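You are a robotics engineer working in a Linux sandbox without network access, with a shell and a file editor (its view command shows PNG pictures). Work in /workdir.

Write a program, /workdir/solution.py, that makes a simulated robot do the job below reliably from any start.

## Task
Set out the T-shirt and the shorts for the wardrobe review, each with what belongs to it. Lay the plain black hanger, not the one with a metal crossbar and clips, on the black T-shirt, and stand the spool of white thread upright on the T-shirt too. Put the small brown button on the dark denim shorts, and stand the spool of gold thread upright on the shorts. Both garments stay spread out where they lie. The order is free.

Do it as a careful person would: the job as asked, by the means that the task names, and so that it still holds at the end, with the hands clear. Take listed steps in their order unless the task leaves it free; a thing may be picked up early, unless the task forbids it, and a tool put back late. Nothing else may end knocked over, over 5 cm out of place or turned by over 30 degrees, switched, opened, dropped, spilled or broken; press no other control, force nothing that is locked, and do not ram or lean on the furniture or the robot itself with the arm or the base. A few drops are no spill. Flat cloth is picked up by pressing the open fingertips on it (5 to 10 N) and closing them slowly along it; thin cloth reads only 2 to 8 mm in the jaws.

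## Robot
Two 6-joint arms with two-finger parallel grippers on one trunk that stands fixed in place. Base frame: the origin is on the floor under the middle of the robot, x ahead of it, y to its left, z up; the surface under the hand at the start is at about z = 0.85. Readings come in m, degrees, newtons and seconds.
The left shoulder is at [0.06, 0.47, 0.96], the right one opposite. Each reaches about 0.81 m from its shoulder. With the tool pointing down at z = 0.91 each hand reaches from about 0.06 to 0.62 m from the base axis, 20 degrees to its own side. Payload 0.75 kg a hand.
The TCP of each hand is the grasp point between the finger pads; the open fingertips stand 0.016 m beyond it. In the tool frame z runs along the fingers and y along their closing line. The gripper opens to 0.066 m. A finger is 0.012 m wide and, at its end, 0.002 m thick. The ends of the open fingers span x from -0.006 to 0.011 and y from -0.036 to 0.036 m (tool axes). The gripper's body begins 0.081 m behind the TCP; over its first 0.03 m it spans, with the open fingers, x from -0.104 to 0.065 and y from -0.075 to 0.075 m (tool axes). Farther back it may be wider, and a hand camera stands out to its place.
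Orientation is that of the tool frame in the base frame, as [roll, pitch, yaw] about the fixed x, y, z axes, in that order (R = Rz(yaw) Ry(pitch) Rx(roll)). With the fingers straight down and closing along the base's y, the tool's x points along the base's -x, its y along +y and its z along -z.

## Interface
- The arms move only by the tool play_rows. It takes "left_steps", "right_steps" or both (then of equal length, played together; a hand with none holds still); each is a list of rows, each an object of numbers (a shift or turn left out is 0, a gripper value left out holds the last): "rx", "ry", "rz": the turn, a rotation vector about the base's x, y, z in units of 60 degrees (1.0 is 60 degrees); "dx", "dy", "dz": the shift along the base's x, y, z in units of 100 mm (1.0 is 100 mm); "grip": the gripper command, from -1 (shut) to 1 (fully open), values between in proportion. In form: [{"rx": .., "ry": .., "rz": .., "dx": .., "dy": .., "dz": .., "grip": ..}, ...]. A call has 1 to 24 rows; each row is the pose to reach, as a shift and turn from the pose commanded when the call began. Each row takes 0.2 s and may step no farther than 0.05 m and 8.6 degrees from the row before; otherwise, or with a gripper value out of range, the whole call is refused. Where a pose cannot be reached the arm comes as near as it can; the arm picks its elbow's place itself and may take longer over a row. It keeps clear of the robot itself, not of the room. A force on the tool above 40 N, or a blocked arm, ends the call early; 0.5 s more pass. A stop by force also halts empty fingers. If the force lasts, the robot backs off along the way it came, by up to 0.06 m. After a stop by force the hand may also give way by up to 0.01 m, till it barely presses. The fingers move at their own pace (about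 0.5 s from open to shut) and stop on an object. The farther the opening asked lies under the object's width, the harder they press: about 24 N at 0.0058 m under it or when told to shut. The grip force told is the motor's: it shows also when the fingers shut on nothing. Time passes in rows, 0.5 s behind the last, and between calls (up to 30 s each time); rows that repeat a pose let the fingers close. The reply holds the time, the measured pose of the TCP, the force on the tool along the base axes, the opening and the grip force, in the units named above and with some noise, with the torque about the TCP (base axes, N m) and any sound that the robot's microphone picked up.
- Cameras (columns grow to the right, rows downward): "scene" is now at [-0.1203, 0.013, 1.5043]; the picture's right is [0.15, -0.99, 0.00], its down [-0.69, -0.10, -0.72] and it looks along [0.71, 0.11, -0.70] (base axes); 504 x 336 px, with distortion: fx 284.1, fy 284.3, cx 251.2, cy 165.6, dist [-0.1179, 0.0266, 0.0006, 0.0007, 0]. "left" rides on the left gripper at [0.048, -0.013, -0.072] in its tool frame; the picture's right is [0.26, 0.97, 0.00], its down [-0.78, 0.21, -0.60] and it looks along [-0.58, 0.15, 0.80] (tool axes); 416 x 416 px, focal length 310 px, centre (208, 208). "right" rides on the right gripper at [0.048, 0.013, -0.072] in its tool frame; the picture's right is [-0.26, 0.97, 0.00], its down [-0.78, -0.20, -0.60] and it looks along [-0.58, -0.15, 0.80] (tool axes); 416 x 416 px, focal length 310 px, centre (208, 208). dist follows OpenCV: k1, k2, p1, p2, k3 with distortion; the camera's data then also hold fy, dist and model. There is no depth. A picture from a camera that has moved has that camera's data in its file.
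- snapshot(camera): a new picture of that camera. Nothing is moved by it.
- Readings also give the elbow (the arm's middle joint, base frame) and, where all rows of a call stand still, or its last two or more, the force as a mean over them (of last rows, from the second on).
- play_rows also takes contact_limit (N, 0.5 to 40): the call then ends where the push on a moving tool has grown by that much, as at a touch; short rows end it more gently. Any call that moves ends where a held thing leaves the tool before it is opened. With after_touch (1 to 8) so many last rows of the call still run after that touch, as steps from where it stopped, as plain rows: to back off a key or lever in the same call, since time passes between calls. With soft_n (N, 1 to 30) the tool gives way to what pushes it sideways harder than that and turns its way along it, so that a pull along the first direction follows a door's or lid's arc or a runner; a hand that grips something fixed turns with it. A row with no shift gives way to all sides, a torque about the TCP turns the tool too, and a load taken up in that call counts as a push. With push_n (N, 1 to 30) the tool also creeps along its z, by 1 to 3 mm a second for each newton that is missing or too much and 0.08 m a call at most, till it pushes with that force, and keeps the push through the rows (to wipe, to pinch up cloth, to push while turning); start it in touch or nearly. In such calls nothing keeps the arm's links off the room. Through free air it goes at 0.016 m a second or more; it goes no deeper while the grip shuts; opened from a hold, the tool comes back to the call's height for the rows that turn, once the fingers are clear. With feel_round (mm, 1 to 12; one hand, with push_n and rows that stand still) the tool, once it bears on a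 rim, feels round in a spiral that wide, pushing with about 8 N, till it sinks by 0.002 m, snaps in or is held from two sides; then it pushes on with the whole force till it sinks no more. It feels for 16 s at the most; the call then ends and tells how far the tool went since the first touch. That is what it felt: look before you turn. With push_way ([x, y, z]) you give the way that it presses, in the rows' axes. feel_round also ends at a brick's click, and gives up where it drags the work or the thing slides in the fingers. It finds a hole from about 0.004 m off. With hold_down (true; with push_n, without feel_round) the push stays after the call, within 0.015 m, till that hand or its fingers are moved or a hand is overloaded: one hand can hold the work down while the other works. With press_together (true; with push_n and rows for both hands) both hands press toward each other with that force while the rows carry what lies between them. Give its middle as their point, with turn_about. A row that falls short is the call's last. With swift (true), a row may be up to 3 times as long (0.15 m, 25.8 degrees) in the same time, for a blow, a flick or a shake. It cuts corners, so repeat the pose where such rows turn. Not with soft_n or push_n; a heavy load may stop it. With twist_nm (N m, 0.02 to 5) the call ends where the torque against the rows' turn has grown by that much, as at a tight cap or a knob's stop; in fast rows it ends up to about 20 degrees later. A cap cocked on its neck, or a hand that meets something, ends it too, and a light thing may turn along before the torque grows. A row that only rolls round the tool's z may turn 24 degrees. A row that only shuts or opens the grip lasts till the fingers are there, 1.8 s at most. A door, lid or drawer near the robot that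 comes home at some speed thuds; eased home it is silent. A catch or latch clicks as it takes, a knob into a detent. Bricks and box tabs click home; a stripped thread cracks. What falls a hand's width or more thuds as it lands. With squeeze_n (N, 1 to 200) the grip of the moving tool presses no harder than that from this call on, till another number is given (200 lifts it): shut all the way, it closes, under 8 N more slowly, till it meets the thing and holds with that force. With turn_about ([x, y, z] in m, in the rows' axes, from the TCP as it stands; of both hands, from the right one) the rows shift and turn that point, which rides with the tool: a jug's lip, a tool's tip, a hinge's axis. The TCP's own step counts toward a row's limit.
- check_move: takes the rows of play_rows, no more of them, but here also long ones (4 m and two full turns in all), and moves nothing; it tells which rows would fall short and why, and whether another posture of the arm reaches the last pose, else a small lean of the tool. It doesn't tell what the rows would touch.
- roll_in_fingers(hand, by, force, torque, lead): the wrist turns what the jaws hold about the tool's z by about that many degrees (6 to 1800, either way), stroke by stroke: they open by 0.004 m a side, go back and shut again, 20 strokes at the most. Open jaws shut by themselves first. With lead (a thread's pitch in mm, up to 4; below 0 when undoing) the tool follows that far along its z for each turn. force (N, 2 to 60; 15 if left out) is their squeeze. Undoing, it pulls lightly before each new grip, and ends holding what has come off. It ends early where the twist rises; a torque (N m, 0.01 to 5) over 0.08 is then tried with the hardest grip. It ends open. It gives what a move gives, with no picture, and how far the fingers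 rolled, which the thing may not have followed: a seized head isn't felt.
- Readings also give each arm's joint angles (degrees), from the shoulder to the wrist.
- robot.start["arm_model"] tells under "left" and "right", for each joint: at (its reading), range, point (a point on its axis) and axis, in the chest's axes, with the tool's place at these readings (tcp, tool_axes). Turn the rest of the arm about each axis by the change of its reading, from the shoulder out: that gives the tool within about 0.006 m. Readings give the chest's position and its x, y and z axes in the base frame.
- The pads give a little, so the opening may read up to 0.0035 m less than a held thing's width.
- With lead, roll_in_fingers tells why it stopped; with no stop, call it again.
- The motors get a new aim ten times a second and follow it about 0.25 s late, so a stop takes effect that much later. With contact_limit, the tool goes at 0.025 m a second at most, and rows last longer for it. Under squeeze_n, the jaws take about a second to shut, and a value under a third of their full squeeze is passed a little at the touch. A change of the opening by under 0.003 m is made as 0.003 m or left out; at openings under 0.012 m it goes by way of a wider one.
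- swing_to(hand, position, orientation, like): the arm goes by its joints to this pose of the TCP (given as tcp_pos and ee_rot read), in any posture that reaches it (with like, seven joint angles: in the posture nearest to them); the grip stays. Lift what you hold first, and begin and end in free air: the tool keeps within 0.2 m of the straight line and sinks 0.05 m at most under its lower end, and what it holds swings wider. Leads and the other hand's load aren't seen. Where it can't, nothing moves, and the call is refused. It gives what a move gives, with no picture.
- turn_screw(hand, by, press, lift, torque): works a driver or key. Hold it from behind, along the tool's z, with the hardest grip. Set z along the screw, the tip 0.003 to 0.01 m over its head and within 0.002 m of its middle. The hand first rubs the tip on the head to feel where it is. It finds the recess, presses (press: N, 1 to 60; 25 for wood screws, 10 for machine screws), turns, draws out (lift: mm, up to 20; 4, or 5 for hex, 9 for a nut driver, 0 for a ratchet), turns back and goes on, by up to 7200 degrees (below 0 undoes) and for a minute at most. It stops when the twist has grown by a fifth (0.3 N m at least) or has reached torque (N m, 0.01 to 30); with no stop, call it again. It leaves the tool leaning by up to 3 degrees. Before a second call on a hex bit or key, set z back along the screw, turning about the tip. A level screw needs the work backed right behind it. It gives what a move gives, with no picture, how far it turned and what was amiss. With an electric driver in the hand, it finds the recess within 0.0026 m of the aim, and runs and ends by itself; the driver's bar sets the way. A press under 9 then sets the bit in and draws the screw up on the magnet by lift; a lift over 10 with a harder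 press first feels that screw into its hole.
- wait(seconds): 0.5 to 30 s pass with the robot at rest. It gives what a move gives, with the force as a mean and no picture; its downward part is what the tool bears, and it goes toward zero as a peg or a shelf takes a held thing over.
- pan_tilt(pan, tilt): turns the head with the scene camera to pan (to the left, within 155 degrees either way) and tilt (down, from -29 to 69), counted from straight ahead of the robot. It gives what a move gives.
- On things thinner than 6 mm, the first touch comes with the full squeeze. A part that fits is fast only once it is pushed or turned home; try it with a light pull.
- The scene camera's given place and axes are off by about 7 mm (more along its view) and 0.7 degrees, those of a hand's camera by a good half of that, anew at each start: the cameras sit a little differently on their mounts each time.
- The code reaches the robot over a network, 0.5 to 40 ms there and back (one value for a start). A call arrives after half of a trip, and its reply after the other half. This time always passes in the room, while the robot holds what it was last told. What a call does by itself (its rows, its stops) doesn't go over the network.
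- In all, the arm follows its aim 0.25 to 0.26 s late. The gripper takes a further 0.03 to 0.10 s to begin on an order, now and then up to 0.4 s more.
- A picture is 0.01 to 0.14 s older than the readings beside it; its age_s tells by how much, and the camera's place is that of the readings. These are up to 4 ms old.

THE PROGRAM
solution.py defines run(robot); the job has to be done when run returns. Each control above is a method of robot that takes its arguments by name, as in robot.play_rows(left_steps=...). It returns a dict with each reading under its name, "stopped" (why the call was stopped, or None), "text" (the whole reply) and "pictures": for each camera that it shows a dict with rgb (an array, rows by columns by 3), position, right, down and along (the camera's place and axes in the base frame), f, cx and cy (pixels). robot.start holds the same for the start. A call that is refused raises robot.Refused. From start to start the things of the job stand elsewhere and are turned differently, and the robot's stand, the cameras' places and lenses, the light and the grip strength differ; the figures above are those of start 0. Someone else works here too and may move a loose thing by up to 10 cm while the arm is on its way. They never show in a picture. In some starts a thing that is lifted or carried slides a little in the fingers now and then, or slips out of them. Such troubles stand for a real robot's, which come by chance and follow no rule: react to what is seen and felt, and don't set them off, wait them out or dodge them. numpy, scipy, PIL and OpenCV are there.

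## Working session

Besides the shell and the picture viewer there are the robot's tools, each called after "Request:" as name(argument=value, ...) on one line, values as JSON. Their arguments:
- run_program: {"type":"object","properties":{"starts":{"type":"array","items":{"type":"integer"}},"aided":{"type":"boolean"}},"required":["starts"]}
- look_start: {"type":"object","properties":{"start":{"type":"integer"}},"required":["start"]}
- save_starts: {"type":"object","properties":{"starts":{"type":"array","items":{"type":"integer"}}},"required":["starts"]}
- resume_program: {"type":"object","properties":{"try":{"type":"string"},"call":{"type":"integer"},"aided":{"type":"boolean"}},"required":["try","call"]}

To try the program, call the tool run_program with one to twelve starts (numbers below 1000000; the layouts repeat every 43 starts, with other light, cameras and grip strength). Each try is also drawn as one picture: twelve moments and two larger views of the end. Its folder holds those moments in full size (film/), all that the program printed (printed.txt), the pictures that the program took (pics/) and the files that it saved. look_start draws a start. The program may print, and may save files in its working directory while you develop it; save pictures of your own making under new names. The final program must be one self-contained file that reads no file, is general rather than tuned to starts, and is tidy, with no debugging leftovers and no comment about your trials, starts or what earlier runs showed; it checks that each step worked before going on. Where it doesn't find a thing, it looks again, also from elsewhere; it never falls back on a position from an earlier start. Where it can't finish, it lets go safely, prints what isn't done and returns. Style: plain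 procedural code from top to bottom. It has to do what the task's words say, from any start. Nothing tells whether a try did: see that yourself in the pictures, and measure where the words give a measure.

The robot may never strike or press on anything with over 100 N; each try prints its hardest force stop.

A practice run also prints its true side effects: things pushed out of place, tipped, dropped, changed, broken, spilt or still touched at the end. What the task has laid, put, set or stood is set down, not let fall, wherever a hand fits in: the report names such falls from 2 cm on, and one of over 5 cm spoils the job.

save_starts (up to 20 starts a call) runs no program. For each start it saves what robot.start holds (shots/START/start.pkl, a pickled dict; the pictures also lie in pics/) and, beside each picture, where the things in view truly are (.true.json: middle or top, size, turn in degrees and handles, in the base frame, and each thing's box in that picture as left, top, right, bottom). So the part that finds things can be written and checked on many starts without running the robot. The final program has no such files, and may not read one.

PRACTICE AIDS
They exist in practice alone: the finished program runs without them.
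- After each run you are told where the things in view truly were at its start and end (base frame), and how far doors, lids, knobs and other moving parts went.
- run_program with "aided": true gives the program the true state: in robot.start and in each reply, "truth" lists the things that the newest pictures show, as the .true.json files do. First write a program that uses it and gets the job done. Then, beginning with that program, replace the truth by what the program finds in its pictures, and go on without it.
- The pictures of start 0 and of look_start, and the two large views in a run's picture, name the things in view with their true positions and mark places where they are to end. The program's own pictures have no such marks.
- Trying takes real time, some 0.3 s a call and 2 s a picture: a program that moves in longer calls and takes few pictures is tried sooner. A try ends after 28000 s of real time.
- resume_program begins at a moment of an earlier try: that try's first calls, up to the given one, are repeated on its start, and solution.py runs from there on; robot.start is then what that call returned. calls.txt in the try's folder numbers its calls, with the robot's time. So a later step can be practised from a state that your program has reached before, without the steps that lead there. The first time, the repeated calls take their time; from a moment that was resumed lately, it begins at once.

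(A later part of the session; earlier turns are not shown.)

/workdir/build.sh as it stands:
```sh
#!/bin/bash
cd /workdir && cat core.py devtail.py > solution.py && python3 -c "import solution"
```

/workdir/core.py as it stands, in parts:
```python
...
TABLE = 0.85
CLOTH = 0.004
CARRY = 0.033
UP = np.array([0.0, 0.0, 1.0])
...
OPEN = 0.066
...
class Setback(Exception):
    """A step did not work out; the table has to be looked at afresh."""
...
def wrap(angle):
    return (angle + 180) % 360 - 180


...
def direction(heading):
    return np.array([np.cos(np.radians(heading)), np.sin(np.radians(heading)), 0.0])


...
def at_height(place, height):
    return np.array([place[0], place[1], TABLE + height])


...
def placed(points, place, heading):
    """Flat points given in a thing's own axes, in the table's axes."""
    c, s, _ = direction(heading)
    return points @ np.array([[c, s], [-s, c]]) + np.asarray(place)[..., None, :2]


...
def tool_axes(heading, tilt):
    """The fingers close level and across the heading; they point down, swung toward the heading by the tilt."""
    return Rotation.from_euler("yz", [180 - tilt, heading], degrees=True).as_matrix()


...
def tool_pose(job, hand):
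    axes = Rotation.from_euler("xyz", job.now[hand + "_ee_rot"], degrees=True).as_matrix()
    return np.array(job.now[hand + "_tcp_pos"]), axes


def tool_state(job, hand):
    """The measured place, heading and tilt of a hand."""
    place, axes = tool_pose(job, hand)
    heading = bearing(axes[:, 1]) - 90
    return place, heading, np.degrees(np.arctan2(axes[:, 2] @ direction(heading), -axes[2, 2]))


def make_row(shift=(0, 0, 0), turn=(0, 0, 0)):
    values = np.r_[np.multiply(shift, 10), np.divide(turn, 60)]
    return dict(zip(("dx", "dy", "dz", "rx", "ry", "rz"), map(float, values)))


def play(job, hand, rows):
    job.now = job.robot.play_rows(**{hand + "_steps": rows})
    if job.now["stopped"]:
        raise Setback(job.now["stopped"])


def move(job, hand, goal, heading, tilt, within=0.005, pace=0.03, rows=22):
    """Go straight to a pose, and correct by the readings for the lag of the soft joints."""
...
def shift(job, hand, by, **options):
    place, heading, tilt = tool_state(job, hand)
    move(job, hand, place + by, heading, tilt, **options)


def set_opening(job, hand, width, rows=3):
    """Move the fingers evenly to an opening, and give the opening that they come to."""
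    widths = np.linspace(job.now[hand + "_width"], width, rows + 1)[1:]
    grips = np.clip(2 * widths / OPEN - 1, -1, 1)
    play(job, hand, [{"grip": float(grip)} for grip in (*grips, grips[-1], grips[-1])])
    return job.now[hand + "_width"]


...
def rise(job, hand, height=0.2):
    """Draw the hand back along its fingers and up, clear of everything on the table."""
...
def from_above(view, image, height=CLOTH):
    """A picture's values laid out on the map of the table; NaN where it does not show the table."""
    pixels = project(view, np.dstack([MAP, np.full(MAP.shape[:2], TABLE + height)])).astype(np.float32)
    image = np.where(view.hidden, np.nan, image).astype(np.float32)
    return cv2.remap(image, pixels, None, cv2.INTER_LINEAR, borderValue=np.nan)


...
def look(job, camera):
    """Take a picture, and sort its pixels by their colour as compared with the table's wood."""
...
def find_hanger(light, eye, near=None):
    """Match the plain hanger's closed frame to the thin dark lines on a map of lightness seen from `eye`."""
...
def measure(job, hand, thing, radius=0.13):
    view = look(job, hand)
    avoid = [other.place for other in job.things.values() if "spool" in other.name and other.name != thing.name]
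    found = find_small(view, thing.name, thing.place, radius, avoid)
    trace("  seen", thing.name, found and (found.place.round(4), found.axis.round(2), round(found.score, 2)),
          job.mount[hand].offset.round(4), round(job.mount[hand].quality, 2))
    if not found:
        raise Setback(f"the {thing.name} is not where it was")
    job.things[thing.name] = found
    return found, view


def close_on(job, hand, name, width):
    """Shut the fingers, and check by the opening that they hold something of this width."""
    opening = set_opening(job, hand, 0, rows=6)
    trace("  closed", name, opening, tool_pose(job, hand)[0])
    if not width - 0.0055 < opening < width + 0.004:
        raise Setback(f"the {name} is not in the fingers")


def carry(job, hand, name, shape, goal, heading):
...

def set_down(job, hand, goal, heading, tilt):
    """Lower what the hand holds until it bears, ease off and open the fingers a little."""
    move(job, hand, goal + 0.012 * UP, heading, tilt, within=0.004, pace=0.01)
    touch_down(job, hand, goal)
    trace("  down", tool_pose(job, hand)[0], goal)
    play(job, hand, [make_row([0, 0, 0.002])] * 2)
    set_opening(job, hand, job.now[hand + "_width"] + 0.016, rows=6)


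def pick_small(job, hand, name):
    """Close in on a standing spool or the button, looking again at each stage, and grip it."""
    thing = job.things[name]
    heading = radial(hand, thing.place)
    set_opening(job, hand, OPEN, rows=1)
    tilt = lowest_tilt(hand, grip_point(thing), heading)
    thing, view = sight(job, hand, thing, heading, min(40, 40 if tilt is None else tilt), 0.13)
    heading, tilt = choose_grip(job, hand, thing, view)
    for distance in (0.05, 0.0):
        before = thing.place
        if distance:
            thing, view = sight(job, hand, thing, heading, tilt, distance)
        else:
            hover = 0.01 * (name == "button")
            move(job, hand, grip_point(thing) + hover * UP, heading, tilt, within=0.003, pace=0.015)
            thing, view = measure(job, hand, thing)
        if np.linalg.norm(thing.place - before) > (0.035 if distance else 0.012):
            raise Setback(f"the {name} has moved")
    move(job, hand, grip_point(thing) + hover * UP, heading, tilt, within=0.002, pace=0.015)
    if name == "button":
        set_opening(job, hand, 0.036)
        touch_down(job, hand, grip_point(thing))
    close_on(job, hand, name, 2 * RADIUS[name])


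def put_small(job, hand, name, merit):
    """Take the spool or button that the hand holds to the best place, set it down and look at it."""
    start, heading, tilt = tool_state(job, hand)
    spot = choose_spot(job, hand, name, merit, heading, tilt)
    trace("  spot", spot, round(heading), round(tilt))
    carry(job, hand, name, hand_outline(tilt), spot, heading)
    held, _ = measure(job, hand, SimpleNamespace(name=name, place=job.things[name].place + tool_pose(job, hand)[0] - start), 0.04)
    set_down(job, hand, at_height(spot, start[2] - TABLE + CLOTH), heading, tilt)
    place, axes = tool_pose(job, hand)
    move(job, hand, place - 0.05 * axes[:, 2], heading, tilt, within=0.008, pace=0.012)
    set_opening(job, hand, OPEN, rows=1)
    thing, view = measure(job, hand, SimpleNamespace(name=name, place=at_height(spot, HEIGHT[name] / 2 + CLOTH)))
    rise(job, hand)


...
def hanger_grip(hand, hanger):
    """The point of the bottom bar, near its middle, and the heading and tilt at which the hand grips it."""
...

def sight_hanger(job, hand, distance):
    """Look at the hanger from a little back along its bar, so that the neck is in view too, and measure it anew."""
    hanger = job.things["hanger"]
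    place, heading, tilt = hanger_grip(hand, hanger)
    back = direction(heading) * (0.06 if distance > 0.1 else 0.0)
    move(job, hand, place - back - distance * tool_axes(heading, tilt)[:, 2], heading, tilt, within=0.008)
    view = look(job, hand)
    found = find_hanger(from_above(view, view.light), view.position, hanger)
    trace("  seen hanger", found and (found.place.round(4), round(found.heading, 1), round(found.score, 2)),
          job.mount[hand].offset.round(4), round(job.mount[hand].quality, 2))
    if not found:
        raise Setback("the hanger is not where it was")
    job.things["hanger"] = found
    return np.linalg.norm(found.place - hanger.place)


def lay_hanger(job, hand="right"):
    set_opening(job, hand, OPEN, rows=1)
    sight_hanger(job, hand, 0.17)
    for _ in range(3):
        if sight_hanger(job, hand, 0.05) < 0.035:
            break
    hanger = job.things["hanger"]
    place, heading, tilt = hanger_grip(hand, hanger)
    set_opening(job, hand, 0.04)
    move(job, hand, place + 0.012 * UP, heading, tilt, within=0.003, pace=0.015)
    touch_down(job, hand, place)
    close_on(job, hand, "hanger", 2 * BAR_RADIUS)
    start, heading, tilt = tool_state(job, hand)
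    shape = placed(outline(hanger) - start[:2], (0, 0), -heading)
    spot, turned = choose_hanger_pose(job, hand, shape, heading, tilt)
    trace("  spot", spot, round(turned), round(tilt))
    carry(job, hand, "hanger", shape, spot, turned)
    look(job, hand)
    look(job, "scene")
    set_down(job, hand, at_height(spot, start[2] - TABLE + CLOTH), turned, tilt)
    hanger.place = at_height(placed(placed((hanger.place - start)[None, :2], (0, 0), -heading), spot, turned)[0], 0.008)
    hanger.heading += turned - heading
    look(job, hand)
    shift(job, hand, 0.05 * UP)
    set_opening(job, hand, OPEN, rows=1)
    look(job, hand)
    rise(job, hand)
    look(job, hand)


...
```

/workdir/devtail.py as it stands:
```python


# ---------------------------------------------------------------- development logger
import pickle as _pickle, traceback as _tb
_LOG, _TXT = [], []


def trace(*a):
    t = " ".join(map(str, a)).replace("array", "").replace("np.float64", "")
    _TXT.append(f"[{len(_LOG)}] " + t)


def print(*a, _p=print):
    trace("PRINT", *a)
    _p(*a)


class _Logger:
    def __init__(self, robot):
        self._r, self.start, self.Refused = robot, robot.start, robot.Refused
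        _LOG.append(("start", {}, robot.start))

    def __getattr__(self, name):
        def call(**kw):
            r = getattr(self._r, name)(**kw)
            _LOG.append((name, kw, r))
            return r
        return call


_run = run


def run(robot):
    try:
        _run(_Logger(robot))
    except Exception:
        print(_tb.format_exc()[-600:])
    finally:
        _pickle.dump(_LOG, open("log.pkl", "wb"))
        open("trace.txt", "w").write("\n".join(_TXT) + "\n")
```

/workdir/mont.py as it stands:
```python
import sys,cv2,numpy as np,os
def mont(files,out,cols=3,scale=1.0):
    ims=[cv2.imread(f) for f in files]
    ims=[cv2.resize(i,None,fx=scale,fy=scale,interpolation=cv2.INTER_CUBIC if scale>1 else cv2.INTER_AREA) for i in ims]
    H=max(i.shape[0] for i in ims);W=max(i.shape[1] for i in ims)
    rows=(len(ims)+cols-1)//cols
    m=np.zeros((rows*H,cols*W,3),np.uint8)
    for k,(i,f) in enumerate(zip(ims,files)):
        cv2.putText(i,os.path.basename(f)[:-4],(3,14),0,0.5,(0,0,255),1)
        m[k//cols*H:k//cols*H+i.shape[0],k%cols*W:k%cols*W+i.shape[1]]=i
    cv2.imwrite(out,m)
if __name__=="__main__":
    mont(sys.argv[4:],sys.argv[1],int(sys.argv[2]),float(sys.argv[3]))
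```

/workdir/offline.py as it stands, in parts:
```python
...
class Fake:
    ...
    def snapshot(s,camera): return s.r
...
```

View /workdir/runs/006_start0/film.png

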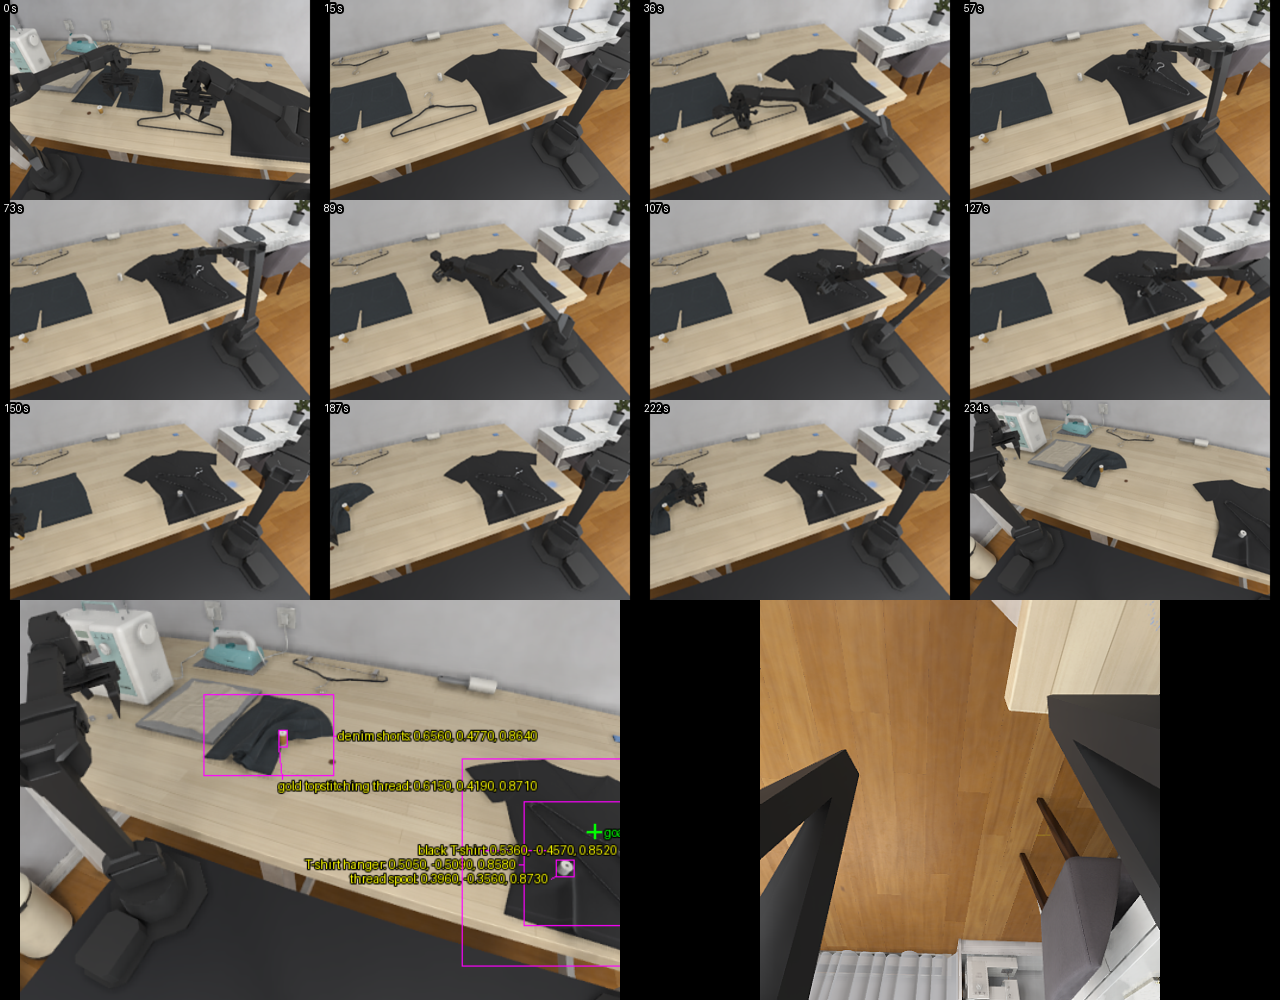

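```bash
cd /workdir && cat runs/006_start0/trace.txt | cut -c1-170; ls runs/006_start0/pics | grep png | tr '\n' ' '
```

```text
[8] hanger [ 0.342 -0.008  0.854]
[12]   seen hanger (([ 0.3651, -0.0093,  0.8514]), (0.8), (0.97)) [-0.0092  0.0019 -0.0024] 0.76
[14]   seen hanger (([0.3626, 0.0333, 0.8453]), (-0.4), (0.99)) [-0.01    0.0024  0.0002] 0.96
[16]   seen hanger (([0.3633, 0.0441, 0.8429]), (-0.8), (0.97)) [-0.01    0.0024  0.0002] 0.96
[26]   closed hanger 0.0048 [0.3627 0.036  0.8658]
[26]   spot [ 0.48075076 -0.41497923] 42 5
[31]     leg [ 0.3633 -0.0464  0.9078] 0.0048 [53.9, 32.8, 0.0, 71.4, 1.4, 70.9, -24.2]
[32]     leg [ 0.3627 -0.1286  0.9028] 0.0048 [47.9, 20.9, 0.0, 92.1, 1.5, 62.0, -18.5]
[33]     leg [ 0.389  -0.2013  0.9029] 0.0048 [38.4, 15.6, 0.0, 100.2, 2.1, 59.4, -21.8]
[34]     leg [ 0.42   -0.2693  0.8979] 0.0048 [28.1, 14.0, 0.0, 103.8, 2.5, 57.6, -27.3]
[35]     leg [ 0.4488 -0.3456  0.9003] 0.0048 [16.2, 13.4, 0.0, 104.2, 3.6, 58.1, -33.7]
[36]     leg [ 0.4809 -0.4154  0.9102] 0.0048 [5.8, 14.5, 0.0, 100.4, 3.9, 59.5, -38.2]
[50]   down [ 0.4819 -0.4137  0.8687] [ 0.48075076 -0.41497923  0.8698    ]
[59] white spool [ 0.637 -0.095  0.871]
[63]   seen white spool (([ 0.6624, -0.1007,  0.8718]), ([-0.04,  0.01,  1.  ]), (0.96)) [-0.01    0.0024  0.0002] 0.96
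[65]   seen white spool (([ 0.6636, -0.0987,  0.8711]), ([-0.03,  0.01,  1.  ]), (0.96)) [-0.01    0.0024  0.0002] 0.96
[70]   seen white spool (([ 0.6642, -0.0977,  0.8707]), ([-0.01,  0.02,  1.  ]), (0.87)) [-0.01    0.0024  0.0002] 0.96
[72]   closed white spool 0.024 [ 0.6641 -0.0961  0.8865]
[72]   spot [ 0.406 -0.352] 32 38
[74]     leg [ 0.6226 -0.1353  0.9256] 0.024 [30.5, 39.9, 0.0, 63.7, 1.1, 37.8, -1.8]
[75]     leg [ 0.5789 -0.1812  0.9235] 0.024 [28.4, 28.0, 0.0, 85.1, 4.5, 28.4, -6.6]
[76]     leg [ 0.5369 -0.2202  0.9254] 0.024 [26.4, 18.4, 0.0, 100.3, 8.4, 23.2, -11.5]
[77]     leg [ 0.4922 -0.2669  0.9265] 0.024 [22.8, 8.5, 0.0, 115.0, 17.7, 18.8, -23.5]
[78]     leg [ 0.4487 -0.3102  0.9245] 0.024 [18.3, -0.4, 0.0, 127.3, 29.7, 17.3, -39.1]
[79]     leg [ 0.4083 -0.3512  0.9226] 0.024 [12.5, -8.8, 0.0, 137.6, 40.8, 18.0, -54.6]
[80]   seen white spool (([ 0.4225, -0.3475,  0.8927]), ([-0.02, -0.07,  1.  ]), (0.77)) [-0.01    0.0024  0.0002] 0.96
[93]   down [ 0.4089 -0.3532  0.8847] [ 0.406  -0.352   0.8905]
[99]   seen white spool (([ 0.4162, -0.341 ,  0.8717]), ([ 0.8 ,  0.54, -0.25]), (0.8)) [-0.01    0.0024  0.0002] 0.96
[101] gold spool [0.402 0.403 0.871]
[104]   seen gold spool (([0.4196, 0.4097, 0.8731]), ([-0.09, -0.04,  1.  ]), (0.88)) [-0.0043  0.0037 -0.0032] 0.77
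[107]   seen gold spool (([0.4188, 0.4055, 0.8713]), ([-0.08, -0.06,  1.  ]), (0.89)) [-0.0042  0.0037 -0.0032] 0.85
[109]   seen gold spool (([0.4173, 0.4034, 0.8714]), ([-0.02, -0.04,  1.  ]), (0.94)) [-0.0041  0.0037 -0.0032] 0.97
[114]   closed gold spool 0.0246 [0.4157 0.4037 0.878 ]
[114]   spot [0.622 0.416] -9 -1
[116]     leg [0.4676 0.4086 0.9223] 0.0246 [8.6, 14.1, 0.0, 98.4, -0.1, 66.4, -0.8]
[117]     leg [0.5204 0.4097 0.9098] 0.0246 [7.5, 25.3, 0.0, 83.4, -0.2, 71.9, -2.4]
[118]     leg [0.5706 0.4143 0.9102] 0.0246 [6.3, 35.1, 0.0, 66.6, -0.1, 78.8, -3.2]
[119]     leg [0.6231 0.4145 0.9088] 0.0246 [5.6, 50.0, 0.0, 39.8, 0.0, 90.9, -3.8]
[120]   seen gold spool (([0.6279, 0.415 , 0.9001]), ([-0.09, -0.08,  0.99]), (0.78)) [-0.0041  0.0037 -0.0032] 0.97
[133]   down [0.6215 0.4102 0.8773] [0.622 0.416 0.882]
[138]   seen gold spool (([0.6201, 0.4189, 0.8717]), ([-0.09, -0.05,  0.99]), (0.89)) [-0.0041  0.0037 -0.0032] 0.97
[140] button [0.383 0.467 0.852]
[145]   seen button (([0.4022, 0.4754, 0.8501]), ([0.05, 0.04, 1.  ]), (0.94)) [-0.0041  0.0037 -0.0032] 0.97
[147]   seen button (([0.4011, 0.4705, 0.8506]), ([ 0.03, -0.02,  1.  ]), (0.95)) [-0.0041  0.0037 -0.0032] 0.97
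[149]   seen button (([0.4011, 0.4693, 0.8509]), ([ 0.04, -0.06,  1.  ]), (0.94)) [-0.0041  0.0037 -0.0032] 0.97
[158]   closed button 0.0207 [0.4011 0.4739 0.8661]
[158]   spot [0.586 0.248] 1 0
[162]     leg [0.4485 0.417  0.8986] 0.0207 [7.9, 13.2, 0.0, 104.6, -0.4, 62.2, 8.8]
[163]     leg [0.4934 0.3592 0.8975] 0.0207 [14.2, 22.8, 0.0, 90.0, 0.2, 67.3, 15.5]
[164]     leg [0.5424 0.3061 0.8981] 0.0207 [18.8, 34.5, 0.0, 70.1, -0.2, 75.4, 19.7]
[165]     leg [0.5854 0.2467 0.8966] 0.0207 [23.1, 51.0, 0.0, 40.2, -0.2, 88.7, 24.0]
[166]   seen button (([0.5874, 0.2473, 0.8787]), ([-0.01, -0.02,  1.  ]), (0.87)) [-0.0041  0.0037 -0.0032] 0.97
[178]   down [0.5871 0.248  0.8656] [0.586  0.248  0.8701]
[184]   seen button (([0.5878, 0.2501, 0.8513]), ([0.01, 0.03, 1.  ]), (0.95)) [-0.0041  0.0037 -0.0032] 0.97
[190] {'hanger': None, 'gold spool': (([0.598, 0.416, 0.871]), (0.78)), 'white spool': (([ 0.402, -0.369,  0.863]), (0.76)), 'button': (([0.562, 0.247, 0.852]), (0.61))}
000_left.png 000_right.png 000_scene.png 006_scene.png 008_scene.png 013_right.png 015_right.png 018_right.png 043_right.png 044_scene.png 062_right.png 066_right.png 069_right.png 074_right.png 076_right.png 082_right.png 094_right.png 117_right.png 123_left.png 126_left.png 129_left.png 141_left.png 161_left.png 169_left.png 171_left.png 173_left.png 192_left.png 212_left.png 216_scene.png 218_scene.png 
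```

```bash
cd /workdir && P=runs/006_start0/pics && python3 mont.py tmp/a.png 4 0.8 $P/043_right.png $P/062_right.png $P/066_right.png $P/069_right.png $P/082_right.png $P/094_right.png $P/117_right.png $P/129_left.png $P/141_left.png $P/161_left.png $P/169_left.png $P/192_left.png; sed -n 138,172p runs/006_start0/calls.txt | cut -c1-120
```

```text
138 177.1 s play_rows
139 178.0 s play_rows
140 179.1 s play_rows
141 181.5 s play_rows
142 182.4 s play_rows
143 183.4 s play_rows
144 183.4 s snapshot
145 184.8 s play_rows
146 184.9 s snapshot
147 186.2 s play_rows
148 186.2 s snapshot
149 187.2 s play_rows
150 188.8 s play_rows
151 189.7 s play_rows
152 190.7 s play_rows
153 191.6 s play_rows
154 192.6 s play_rows
155 193.5 s play_rows
156 194.4 s play_rows
157 196.6 s play_rows
158 198.0 s play_rows
159 199.1 s play_rows
160 201.0 s play_rows
161 202.0 s play_rows
162 203.5 s play_rows
163 205.1 s play_rows
164 206.6 s play_rows
165 206.6 s snapshot
166 207.9 s play_rows
167 208.9 s play_rows
168 209.8 s play_rows
169 210.8 s play_rows
170 211.7 s play_rows
171 212.6 s play_rows
172 213.6 s play_rows
```

View /workdir/tmp/a.png

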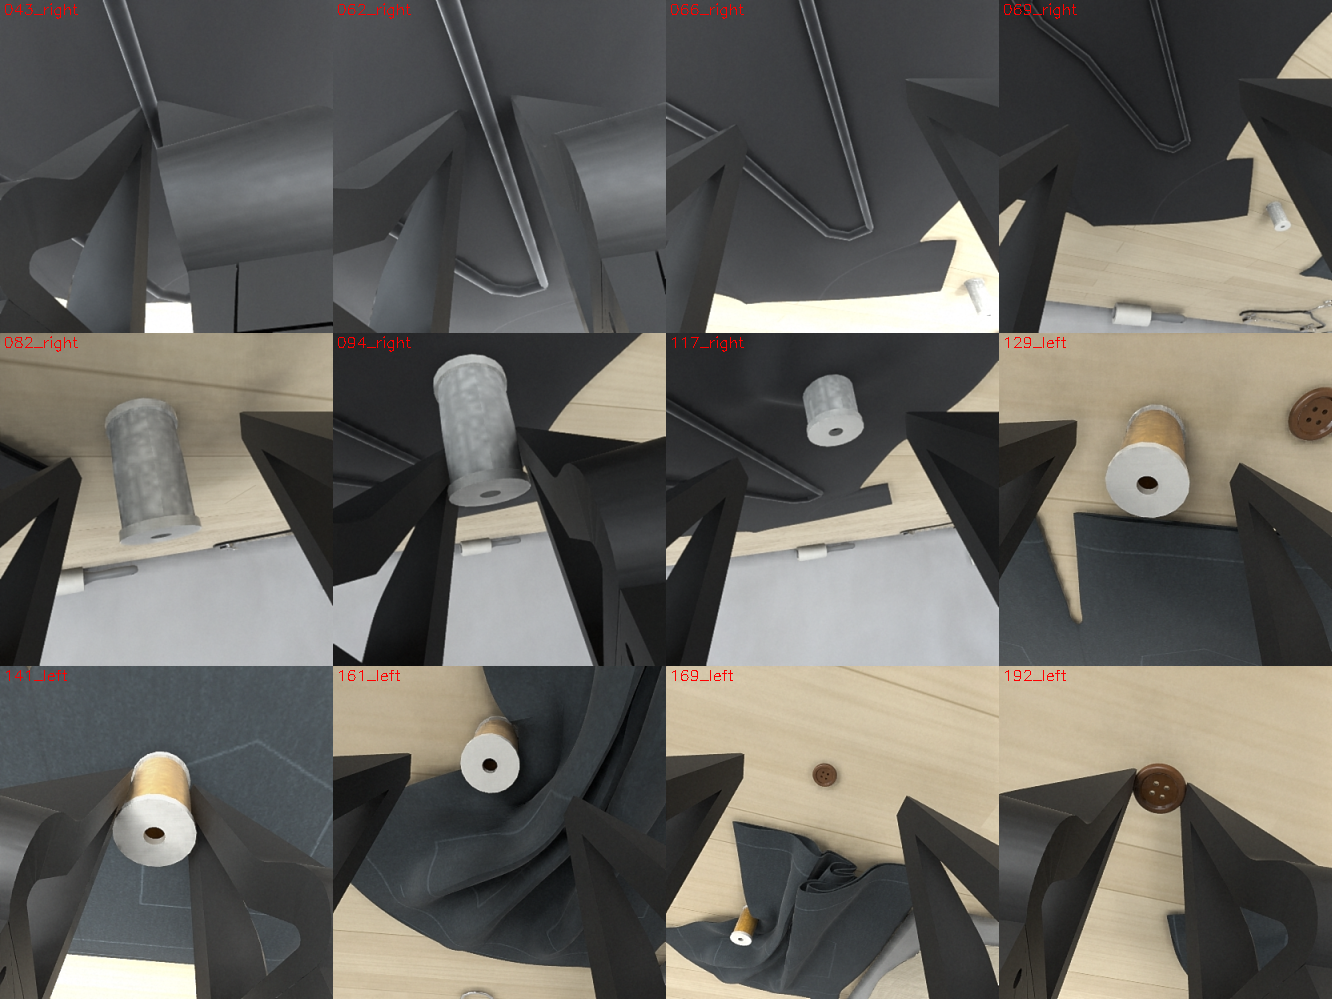

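```bash
cd /workdir && cat > exp1.py <<'E'

def _run(robot):
    job = SimpleNamespace(robot=robot, now=robot.start)
    hand = "left"
    job.now = robot.wait(seconds=0.5)
    def tr():
        T = {t["name"]: t for t in robot.snapshot(camera=hand)["truth"]}
        g, s = T["gold topstitching thread"], T.get("denim shorts")
        print(tool_pose(job, hand)[0], job.now[hand + "_contact_force"][2], g["centre"], g["tilt"], s and (s["centre"], s["own_corners"][1], s["top_z"]))
    tr()
    p, h, t = tool_state(job, hand)
    move(job, hand, np.array([0.622, 0.416, 0.892]), h, t, within=0.003, pace=0.01)
    tr()
    for i in range(16):
        play(job, hand, [make_row([0, 0, -0.0012])] * 3)
        tr()
E
cat core.py devtail.py exp1.py > solution.py; sed -n 118,122p runs/006_start0/calls.txt
```

```text
118 155.8 s play_rows
119 155.8 s snapshot
120 157.4 s play_rows
121 158.4 s play_rows
122 159.3 s play_rows
```

Request:
resume_program(try="006_start0", call=119, aided=true)

```text
start 0: the program ran to its end; ended at 179 s after 38 calls; force stops 0; side effects: machine thread is still touched; picture: runs/007_start0/film.png
truly, at the start (base frame, m): T-shirt hanger middle [0.466, -0.01, 0.854], turned -90.0 degrees; black T-shirt middle [0.548, -0.47, 0.852], its own corners (two of the hem, then the upper outer ends) [[0.26, -0.235, 0.852], [0.26, -0.705, 0.852], [0.728, -0.78, 0.851], [0.728, -0.161, 0.851]], the middle of its top edge [0.812, -0.47, 0.852], 100% lying open; thread spool middle [0.661, -0.1, 0.871], turned -115.0 degrees; button middle [0.398, 0.468, 0.852], turned -8.0 degrees; denim shorts middle [0.649, 0.35, 0.853], its own corners (two of the hem, then the upper outer ends) [[0.463, 0.613, 0.852], [0.463, 0.087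, 0.852], [0.837, 0.151, 0.855], [0.837, 0.548, 0.859]], the middle of its top edge [0.837, 0.35, 0.852], 100% lying open; gold topstitching thread middle [0.414, 0.403, 0.871], turned -113.0 degrees
truly, at the end (base frame, m): T-shirt hanger middle [0.505, -0.509, 0.858], turned -140.0 degrees; black T-shirt middle [0.536, -0.457, 0.852], its own corners (two of the hem, then the upper outer ends) [[0.26, -0.233, 0.852], [0.248, -0.681, 0.852], [0.708, -0.765, 0.851], [0.718, -0.156, 0.851]], the middle of its top edge [0.798, -0.459, 0.852], 100% lying open; thread spool middle [0.396, -0.356, 0.873], turned -125.0 degrees; button middle [0.398, 0.468, 0.852], turned -8.0 degrees; denim shorts middle [0.649, 0.35, 0.853], its own corners (two of the hem, then the upper outer ends) [[0.463, 0.614, 0.852], [0.463, 0.087, 0.852], [0.837, 0.15, 0.853], [0.837, 0.549, 0.857]], the middle of its top edge [0.837, 0.35, 0.852], 100% lying open; gold topstitching thread middle [0.622, 0.418, 0.874], turned -114.0 degrees
[0.6235 0.4149 0.9086] -5.0 [0.622, 0.416, 0.902] 0 ([0.649, 0.35, 0.853], [0.463, 0.087, 0.852], 0.866)
[0.6215 0.4172 0.8909] -6.8 [0.62, 0.418, 0.884] 0 ([0.649, 0.35, 0.853], [0.463, 0.087, 0.852], 0.864)
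[0.622  0.4172 0.8919] -1.1 [0.62, 0.418, 0.885] 0 ([0.649, 0.35, 0.853], [0.463, 0.087, 0.852], 0.864)
[0.6223 0.4171 0.892 ] 1.3 [0.621, 0.418, 0.885] 0 ([0.649, 0.35, 0.853], [0.463, 0.087, 0.852], 0.864)
[0.6231 0.417  0.8918] 3.0 [0.622, 0.418, 0.885] 0 ([0.649, 0.35, 0.853], [0.463, 0.087, 0.852], 0.864)
[0.6235 0.417  0.8916] 0.4 [0.622, 0.418, 0.885] 0 ([0.649, 0.35, 0.853], [0.463, 0.087, 0.852], 0.864)
[0.6236 0.417  0.8914] 3.2 [0.622, 0.418, 0.885] 0 ([0.649, 0.35, 0.853], [0.463, 0.087, 0.852], 0.864)
[0.6229 0.4172 0.8869] 3.8 [0.622, 0.418, 0.88] 0 ([0.649, 0.35, 0.853], [0.463, 0.087, 0.852], 0.864)
[0.6228 0.4172 0.8867] 2.4 [0.621, 0.418, 0.88] 0 ([0.649, 0.35, 0.853], [0.463, 0.087, 0.852], 0.864)
[0.6229 0.4173 0.8846] 3.8 [0.621, 0.418, 0.878] 0 ([0.649, 0.35, 0.853], [0.463, 0.087, 0.852], 0.863)
[0.622  0.4174 0.8817] 3.7 [0.62, 0.418, 0.875] 0 ([0.649, 0.35, 0.853], [0.463, 0.087, 0.852], 0.863)
[0.622  0.4175 0.8818] -1.5 [0.62, 0.418, 0.875] 0 ([0.649, 0.35, 0.853], [0.463, 0.087, 0.852], 0.863)
[0.6223 0.4175 0.8819] 1.0 [0.621, 0.418, 0.875] 0 ([0.649, 0.35, 0.853], [0.463, 0.087, 0.852], 0.863)
[0.6228 0.4173 0.8821] 2.1 [0.621, 0.418, 0.875] 0 ([0.649, 0.35, 0.853], [0.463, 0.087, 0.852], 0.862)
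[0.6234 0.4176 0.8811] 1.7 [0.622, 0.418, 0.874] 1 ([0.649, 0.35, 0.853], [0.463, 0.087, 0.852], 0.862)
[0.6234 0.4174 0.8809] 4.5 [0.622, 0.418, 0.874] 1 ([0.649, 0.35, 0.853], [0.463, 0.087, 0.852], 0.862)
[0.6239 0.4172 0.8807] 4.6 [0.622, 0.418, 0.874] 1 ([0.649, 0.35, 0.853], [0.463, 0.087, 0.852], 0.862)
[0.6239 0.4172 0.8807] 3.3 [0.622, 0.418, 0.874] 1 ([0.649, 0.35, 0.853], [0.463, 0.087, 0.852], 0.862)
```

```bash
cd /workdir && cat > showlog.py <<'E'
import pickle,sys,numpy as np
L=pickle.load(open(f'runs/{sys.argv[1]}/log.pkl','rb')); a,b=int(sys.argv[2]),int(sys.argv[3])
for i in range(a,min(b,len(L))):
    n,kw,r=L[i]
    if n!='play_rows': print(i,n,kw); continue
    h=[k for k in kw if k.endswith('steps')][0][:-6]; row=kw[h+'_steps'][-1]
    print(i,h[0],len(kw[h+'_steps']),'cmd',[round(row.get(k,0)*100,1) for k in('dx','dy','dz')],round(row['grip'],2) if 'grip' in row else '',r[h+'_tcp_pos'],'F',r[h+'_contact_force'],r.get(h+'_mean force',''),r[h+'_width'],r['stopped'] or '')
E
python3 showlog.py 006_start0 120 138; python3 showlog.py 006_start0 80 98;  python3 showlog.py 006_start0 38 53
```

```text
120 l 3 cmd [-1.1, 1.5, -14.8]  [0.622, 0.4152, 0.8913] F [16.2, -1.9, 3.8]  0.0246 
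121 l 2 cmd [0.0, 0.3, -2.0]  [0.622, 0.4156, 0.8911] F [5.5, -0.2, 3.2]  0.0246 
122 l 2 cmd [0.0, 0.0, -2.0]  [0.6224, 0.4159, 0.8907] F [14.0, -1.6, 4.4]  0.0246 
123 l 2 cmd [-0.0, 0.0, -2.0]  [0.6221, 0.4158, 0.887] F [15.6, -1.9, 5.1]  0.0246 
124 l 2 cmd [-0.0, 0.1, -2.0]  [0.6223, 0.416, 0.8854] F [14.3, -1.9, 4.8]  0.0246 
125 l 2 cmd [-0.1, 0.0, -2.0]  [0.6227, 0.416, 0.8849] F [12.7, -1.4, 4.5]  0.0246 
126 l 2 cmd [-0.0, 0.0, -2.0]  [0.6231, 0.4159, 0.884] F [11.8, -1.6, 5.3]  0.0246 
127 l 2 cmd [-0.0, 0.0, -2.0]  [0.6228, 0.416, 0.8815] F [12.7, -1.7, 4.8]  0.0246 
128 l 2 cmd [-0.3, 0.0, -2.0]  [0.6223, 0.4087, 0.879] F [29.5, -6.1, 11.3]  0.0246 
129 l 2 cmd [-0.1, 1.0, -2.0]  [0.6221, 0.4084, 0.879] F [29.7, -6.6, 11.9]  0.0246 
130 l 2 cmd [-0.0, 0.0, -2.0]  [0.6212, 0.4097, 0.8775] F [5.2, -4.4, 7.1]  0.0246 
131 l 2 cmd [0.3, 1.0, -2.0]  [0.6214, 0.41, 0.8773] F [24.1, -5.6, 14.2]  0.0246 
132 l 2 cmd [0.0, 0.0, -2.0]  [0.6215, 0.4102, 0.8773] F [22.5, -6.8, 14.1]  0.0246 
133 l 2 cmd [0.0, 0.0, 2.0]  [0.6215, 0.4104, 0.8773] F [-5.4, -2.7, 7.8]  0.0246 
134 l 8 cmd [0, 0, 0] 0.23 [0.6221, 0.4157, 0.8755] F [10.6, -1.9, 6.6] [6.96, -2.51, 6.92] 0.0405 
135 l 6 cmd [0.0, 0.3, 50.0]  [0.6224, 0.4187, 0.9217] F [-36.0, 2.4, -6.6]  0.0408 
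136 l 3 cmd [0, 0, 0] 1.0 [0.6225, 0.4197, 0.9216] F [-17.7, 1.4, -0.1] [-20.8, 1.53, -2.38] 0.066 
137 snapshot {'camera': 'left'}
80 r 4 cmd [-2.3, -0.8, -20.1]  [0.4062, -0.3529, 0.9145] F [-0.2, -0.3, 6.5]  0.024 
81 r 3 cmd [-0.2, 0.9, -12.0]  [0.4059, -0.3533, 0.9017] F [0.8, -2.0, 6.0]  0.024 
82 r 2 cmd [0.0, 0.5, -2.0]  [0.4063, -0.3529, 0.8999] F [2.2, -2.6, 5.8]  0.024 
83 r 2 cmd [-0.1, 0.4, -2.0]  [0.4058, -0.3521, 0.8982] F [0.4, -1.8, 6.2]  0.024 
84 r 2 cmd [0.1, 0.0, -2.0]  [0.406, -0.3515, 0.8961] F [1.3, -0.5, 4.8]  0.024 
85 r 2 cmd [0.0, -0.2, -2.0]  [0.406, -0.3515, 0.8944] F [1.9, -1.3, 5.0]  0.024 
86 r 2 cmd [0.0, -0.2, -2.0]  [0.4055, -0.3517, 0.8922] F [2.6, -2.3, 6.0]  0.024 
87 r 2 cmd [0.2, -0.1, -2.0]  [0.4055, -0.3514, 0.8901] F [0.6, 0.0, 5.2]  0.024 
88 r 2 cmd [0.2, -0.2, -2.0]  [0.4058, -0.3517, 0.889] F [0.2, -0.6, 5.3]  0.024 
89 r 2 cmd [0.1, -0.1, -2.0]  [0.4062, -0.3517, 0.8872] F [1.4, -0.6, 5.6]  0.024 
90 r 2 cmd [-0.1, -0.1, -2.0]  [0.4066, -0.352, 0.8853] F [1.2, -1.0, 5.3]  0.024 
91 r 2 cmd [-0.2, 0.0, -2.0]  [0.4078, -0.3524, 0.8852] F [1.1, -1.5, 6.2]  0.024 
92 r 2 cmd [-0.0, 0.0, -2.0]  [0.4089, -0.3532, 0.8847] F [1.4, -2.1, 8.7]  0.0237 
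93 r 2 cmd [0.0, 0.0, 2.0]  [0.4081, -0.3543, 0.8837] F [0.6, -2.6, 4.2]  0.0237 
94 r 8 cmd [0, 0, 0] 0.2 [0.4085, -0.3548, 0.8839] F [0.9, 0.1, -0.7] [0.88, -0.96, -0.42] 0.0396 
95 r 6 cmd [-27.2, -16.0, 38.8]  [0.3784, -0.3675, 0.9116] F [11.2, 4.5, -7.1]  0.0396 
96 r 3 cmd [2.9, -3.3, 11.1]  [0.3798, -0.3712, 0.9224] F [10.5, 4.4, -5.4]  0.0396 
97 r 3 cmd [0, 0, 0] 1.0 [0.3792, -0.3709, 0.9223] F [-1.1, 2.3, -1.3] [-1.15, 2.34, -1.3] 0.0654 
38 r 4 cmd [-0.1, 0.4, -28.4]  [0.4842, -0.4162, 0.8839] F [-6.1, -0.9, 2.6]  0.0048 
39 r 2 cmd [-3.4, 1.2, -2.1]  [0.4818, -0.4144, 0.881] F [4.5, -0.5, 5.2]  0.0048 
40 r 2 cmd [-0.4, -0.2, -2.0]  [0.4818, -0.4143, 0.8805] F [3.5, -0.9, 5.2]  0.0048 
41 r 2 cmd [-0.0, -0.0, -2.0]  [0.4824, -0.4142, 0.8802] F [1.9, -0.6, 6.0]  0.0048 
42 r 2 cmd [-0.0, -0.0, -2.0]  [0.483, -0.414, 0.878] F [1.8, 0.7, 7.4]  0.0048 
43 r 2 cmd [-0.9, -0.4, -2.0]  [0.4814, -0.4138, 0.8756] F [3.9, 0.1, 6.9]  0.0048 
44 r 2 cmd [-0.3, -0.5, -2.0]  [0.4805, -0.414, 0.8737] F [3.4, 0.5, 6.4]  0.0048 
45 r 2 cmd [0.1, -0.4, -2.0]  [0.4807, -0.414, 0.8716] F [1.3, 0.5, 6.9]  0.0048 
46 r 2 cmd [0.0, -0.4, -2.0]  [0.4809, -0.4142, 0.8702] F [2.5, 0.9, 6.1]  0.0048 
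47 r 2 cmd [-0.1, -0.3, -2.0]  [0.4808, -0.414, 0.8695] F [0.6, 1.2, 8.7]  0.0048 
48 r 2 cmd [-0.0, -0.0, -2.0]  [0.4816, -0.4136, 0.8691] F [1.1, 0.7, 12.0]  0.0048 
49 r 2 cmd [-0.0, -0.0, -2.0]  [0.4819, -0.4137, 0.8687] F [2.5, 1.5, 14.6]  0.0048 
50 r 2 cmd [0.0, 0.0, 2.0]  [0.4819, -0.4137, 0.8687] F [-0.7, 0.3, 13.4]  0.0048 
51 r 8 cmd [0, 0, 0] -0.37 [0.4825, -0.4145, 0.8693] F [2.2, -0.4, 1.5] [-0.88, -0.81, 0.55] 0.0207 
52 snapshot {'camera': 'right'}
```

```bash
cd /workdir && cat > exp1.py <<'E'

def _run(robot):
    job = SimpleNamespace(robot=robot, now=robot.start)
    hand = "left"
    job.now = robot.wait(seconds=0.5)
    def tr():
        T = {t["name"]: t for t in robot.snapshot(camera=hand)["truth"]}
        return T["gold topstitching thread"], T.get("denim shorts")
    p, h, t = tool_state(job, hand)
    xy = np.array([0.60, 0.43])
    for k, gap_ in enumerate((2, 4, 6, 8, 3, 5, 10, 7, 14, 20, 30)):
        move(job, hand, np.array([*xy, 0.91]), h, t, within=0.005, pace=0.015)
        g, s = tr()
        off = tool_pose(job, hand)[0] - g["centre"]
        z = 0.875 + off[2] + gap_ / 1000
        if gap_ < 25:
            play(job, hand, [make_row([0, 0, d]) for d in np.linspace(0, z + 0.004 - tool_pose(job, hand)[0][2], 9)[1:]])
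        zs = [tool_pose(job, hand)[0][2]]
        while tool_pose(job, hand)[0][2] > z + 0.0007:
            play(job, hand, [make_row([0, 0, -0.001])])
            zs.append(tool_pose(job, hand)[0][2])
        z1 = tool_pose(job, hand)[0][2] - off[2] - 0.875
        set_opening(job, hand, 0.04, rows=6)
        job.now = robot.wait(seconds=2)
        g, s = tr()
        print(gap_, round(z1 * 1000, 1), np.round((np.array(zs) - z) * 1000, 1), g["centre"], g["tilt"], s and (s["centre"], s["own_corners"][1]))
        if g["tilt"] > 30: break
        move(job, hand, np.array(g["centre"]) + [off[0], off[1], 0.009], h, t, within=0.003, pace=0.015)
        set_opening(job, hand, 0, rows=6)
        shift(job, hand, 0.025 * UP)
        xy = xy + [-0.007, 0.009]
E
cat core.py devtail.py exp1.py > solution.py
```

```text
(no output)
```

Request:
resume_program(try="006_start0", call=119, aided=true)

```text
start 0: the program ran to its end; ended at 476 s after 328 calls; force stops 0; side effects: machine thread is still touched; picture: runs/008_start0/film.png
truly, at the start (base frame, m): T-shirt hanger middle [0.466, -0.01, 0.854], turned -90.0 degrees; black T-shirt middle [0.548, -0.47, 0.852], its own corners (two of the hem, then the upper outer ends) [[0.26, -0.235, 0.852], [0.26, -0.705, 0.852], [0.728, -0.78, 0.851], [0.728, -0.161, 0.851]], the middle of its top edge [0.812, -0.47, 0.852], 100% lying open; thread spool middle [0.661, -0.1, 0.871], turned -115.0 degrees; button middle [0.398, 0.468, 0.852], turned -8.0 degrees; denim shorts middle [0.649, 0.35, 0.853], its own corners (two of the hem, then the upper outer ends) [[0.463, 0.613, 0.852], [0.463, 0.087, 0.852], [0.837, 0.151, 0.855], [0.837, 0.548, 0.859]], the middle of its top edge [0.837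, 0.35, 0.852], 100% lying open; gold topstitching thread middle [0.414, 0.403, 0.871], turned -113.0 degrees
truly, at the end (base frame, m): T-shirt hanger middle [0.505, -0.509, 0.858], turned -140.0 degrees; black T-shirt middle [0.536, -0.457, 0.852], its own corners (two of the hem, then the upper outer ends) [[0.26, -0.233, 0.852], [0.248, -0.681, 0.852], [0.708, -0.765, 0.851], [0.718, -0.156, 0.851]], the middle of its top edge [0.798, -0.459, 0.852], 100% lying open; thread spool middle [0.396, -0.356, 0.873], turned -125.0 degrees; button middle [0.398, 0.468, 0.852], turned -8.0 degrees; denim shorts middle [0.649, 0.35, 0.853], its own corners (two of the hem, then the upper outer ends) [[0.463, 0.614, 0.852], [0.463, 0.087, 0.852], [0.837, 0.15, 0.853], [0.837, 0.549, 0.856]], the middle of its top edge [0.837, 0.35, 0.852], 100% lying open; gold topstitching thread middle [0.531, 0.517, 0.901], turned -123.0 degrees; linen square middle [0.703, 0.777, 0.867], its own corners [[0.555, 0.922, 0.867], [0.551, 0.66, 0.874], [0.834, 0.645, 0.867], [0.841, 0.906, 0.871]], 100% lying open; felt pressing board middle [0.7, 0.78, 0.858], turned -90.0 degrees
2 2.6 [12.4 12.4  9.3  9.4  9.4  9.3  8.2  7.7  6.9  6.1  6.   5.9  5.6  4.4
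  4.4  4.4  4.4  3.8  3.8  3.3  0.6] [0.601, 0.433, 0.876] 0 ([0.649, 0.35, 0.853], [0.463, 0.087, 0.852])
4 4.6 [10.6  7.5  7.4  7.4  5.3  5.3  4.6  4.3  4.   4.   3.8  3.4  2.5  0.8
  0.6] [0.592, 0.439, 0.876] 0 ([0.649, 0.35, 0.853], [0.463, 0.087, 0.852])
6 5.5 [15.5 13.6 11.7 11.7 11.6 11.5 11.2  9.2  9.   7.6  7.4  7.2  6.5  6.3
  6.2  4.2  3.9  3.8  1.6  1.3  1.1  1.1  1.  -0.5] [0.588, 0.449, 0.876] 0 ([0.649, 0.35, 0.853], [0.463, 0.087, 0.852])
8 7.7 [ 7.9  7.9  7.9  7.9  8.   7.   6.9  6.8  6.8  5.3  5.2  4.4  1.9 -0.3] [0.58, 0.459, 0.876] 0 ([0.649, 0.35, 0.853], [0.463, 0.087, 0.852])
3 3.2 [11.5 11.4 10.8 10.4 10.3  9.8  9.7  9.6  9.5  7.5  7.3  6.4  5.5  5.3
  4.8  4.5  4.3  3.6  3.4  3.2  2.4  0.2] [0.576, 0.465, 0.876] 0 ([0.649, 0.35, 0.853], [0.463, 0.087, 0.852])
5 5.5 [14.3 12.9 12.8 12.5 12.3 11.9 11.8 11.5 11.3 10.8  9.   8.8  8.7  7.7
  6.1  5.   3.3  2.2  2.   1.9  1.7  1.5  1.2  1.   0.5] [0.568, 0.475, 0.876] 0 ([0.649, 0.35, 0.853], [0.463, 0.087, 0.852])
10 10.7 [7.3 6.9 6.1 6.1 6.2 6.  5.2 5.1 4.8 4.1 3.1 3.  2.9 2.8 1.7 1.3 0.7] [0.558, 0.484, 0.876] 0 ([0.649, 0.35, 0.853], [0.463, 0.087, 0.852])
7 7.3 [12.7 11.9 11.2 10.4  9.1  9.   8.3  8.2  8.1  8.   8.   7.8  6.3  4.1
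  3.8  3.7  3.5  3.4  3.   1.7  1.8  1.6  0.3] [0.552, 0.494, 0.876] 0 ([0.649, 0.35, 0.853], [0.463, 0.087, 0.852])
14 14.4 [6.8 6.  6.  6.1 5.5 5.4 5.4 4.7 4.3 3.3 3.2 2.6 2.3 1.8 1.6 1.3 1.  0.8
 0.4] [0.547, 0.502, 0.876] 0 ([0.649, 0.35, 0.853], [0.463, 0.087, 0.852])
20 20.2 [7.3 7.4 7.5 7.7 7.7 7.3 7.1 6.9 6.7 6.6 4.7 4.6 4.5 2.9 2.6 2.4 2.3 2.2
 1.5 1.1 1.1 0.9 0.2] [0.538, 0.511, 0.876] 0 ([0.649, 0.35, 0.853], [0.463, 0.087, 0.852])
30 23.0 [-7.] [0.529, 0.517, 0.876] 1 ([0.649, 0.35, 0.853], [0.463, 0.087, 0.852])
```

```bash
cd /workdir && python3 - <<'E'
s=open('core.py').read()
a=s.index('def set_down('); b=s.index('def pick_small(')
s=s[:a]+'''def set_down(job, hand, height):
    """Ease the hand down to a height and open it a little. Nothing is pressed onto cloth, as that rucks it up."""
    spare = tool_pose(job, hand)[0][2] - height + 0.025
    while spare > 0 and (left := tool_pose(job, hand)[0][2] - height) > 0.001:
        step = np.clip(0.4 * left, 0.0015, 0.012)
        play(job, hand, [make_row([0, 0, -step * share]) for share in (0.5, 1)])
        spare -= step
    if left > 0.008:
        raise Setback("something is in the way under the hand")
    trace("  down", tool_pose(job, hand)[0], round(height, 4), round(spare, 4))
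    mark(job, hand, "release")
    set_opening(job, hand, job.now[hand + "_width"] + 0.016, rows=6)


'''+s[b:]
s=s.replace("set_down(job, hand, at_height(spot, start[2] - TABLE + CLOTH), heading, tilt)","set_down(job, hand, start[2] + CLOTH + HAIR)")
s=s.replace("set_down(job, hand, at_height(spot, start[2] - TABLE + CLOTH), turned, tilt)","set_down(job, hand, start[2] + CLOTH + HAIR)")
s=s.replace("CLOTH = 0.004\n","CLOTH = 0.005\nHAIR = 0.004\n")
s=s.replace('''    held, _ = measure(job, hand, SimpleNamespace(name=name, place=job.things[name].place + tool_pose(job, hand)[0] - start), 0.04)
''','''    mark(job, hand, "carried")
''')
s=s.replace('''        raise Setback(f"the {name} is not in the fingers")
''','''        raise Setback(f"the {name} is not in the fingers")
    mark(job, hand, "closed " + name)
''')
s=s.replace('''    look(job, hand)
    look(job, "scene")
    set_down''','''    set_down''')
s=s.replace('''    look(job, hand)
    shift(job, hand, 0.05 * UP)
    set_opening(job, hand, OPEN, rows=1)
    look(job, hand)
    rise(job, hand)
    look(job, hand)
''','''    shift(job, hand, 0.05 * UP, within=0.015)
    set_opening(job, hand, OPEN, rows=1)
    shift(job, hand, 0.12 * UP - 0.06 * direction(turned), within=0.02)
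    mark(job, hand, "hanger laid")
''')
a=s.index('def sight_hanger('); b=s.index('    hanger = job.things["hanger"]\n    place, heading, tilt = hanger_grip(hand, hanger)\n    set_opening(job, hand, 0.04)')
s=s[:a]+'''def sight_hanger(job, hand, distance, back=0.0):
    """Look at the hanger from a distance along the fingers, and from so far back along its bar."""
    hanger = job.things["hanger"]
    place, heading, tilt = hanger_grip(hand, hanger)
    goal = place - back * direction(heading) - distance * tool_axes(heading, tilt)[:, 2]
    move(job, hand, goal, heading, tilt, within=0.008)
    view = look(job, hand)
    found = find_hanger(from_above(view, view.light), view.position, hanger)
    trace("  seen hanger", found and (found.place.round(4), round(found.heading, 1), round(found.score, 2)),
          job.mount[hand].offset.round(4), round(job.mount[hand].quality, 2))
    if not found:
        raise Setback("the hanger is not where it was")
    return found


def lay_hanger(job, hand="right"):
    set_opening(job, hand, OPEN, rows=1)
    for _ in range(3):
        hanger = job.things["hanger"] = sight_hanger(job, hand, 0.17, back=0.06)
        close = sight_hanger(job, hand, 0.05)
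        across, along = placed((close.place - hanger.place)[None, :2], (0, 0), -close.heading)[0]
        if abs(across) < 0.018 and abs(along) < 0.06 and abs(wrap(close.heading - hanger.heading)) < 6:
            break
        job.things["hanger"] = close
    else:
        raise Setback("the hanger does not stay where it is")
    hanger.place, hanger.heading = hanger.place + across * direction(close.heading), close.heading
'''+s[b:]
open('core.py','w').write(s)
d=open('devtail.py').read()
d=d.replace('''def print(''','''def mark(job, hand, tag):
    r = job.robot.snapshot(camera=hand)
    p, axes = tool_pose(job, hand)
    held = [t for t in r.get("truth", []) if np.linalg.norm(p - t["centre"]) < (0.2 if "hanger" in t["name"] else 0.04) and "shorts" not in t["name"] and "black" not in t["name"]]
    trace("MARK", tag, p, [(t["name"], t["centre"], "dz %.4f" % (p[2] - t["centre"][2]), t["tilt"], t["foot_top_z"]) for t in held])


def print(''',1)
open('devtail.py','w').write(d)
E
./build.sh
```

```text
(no output)
```

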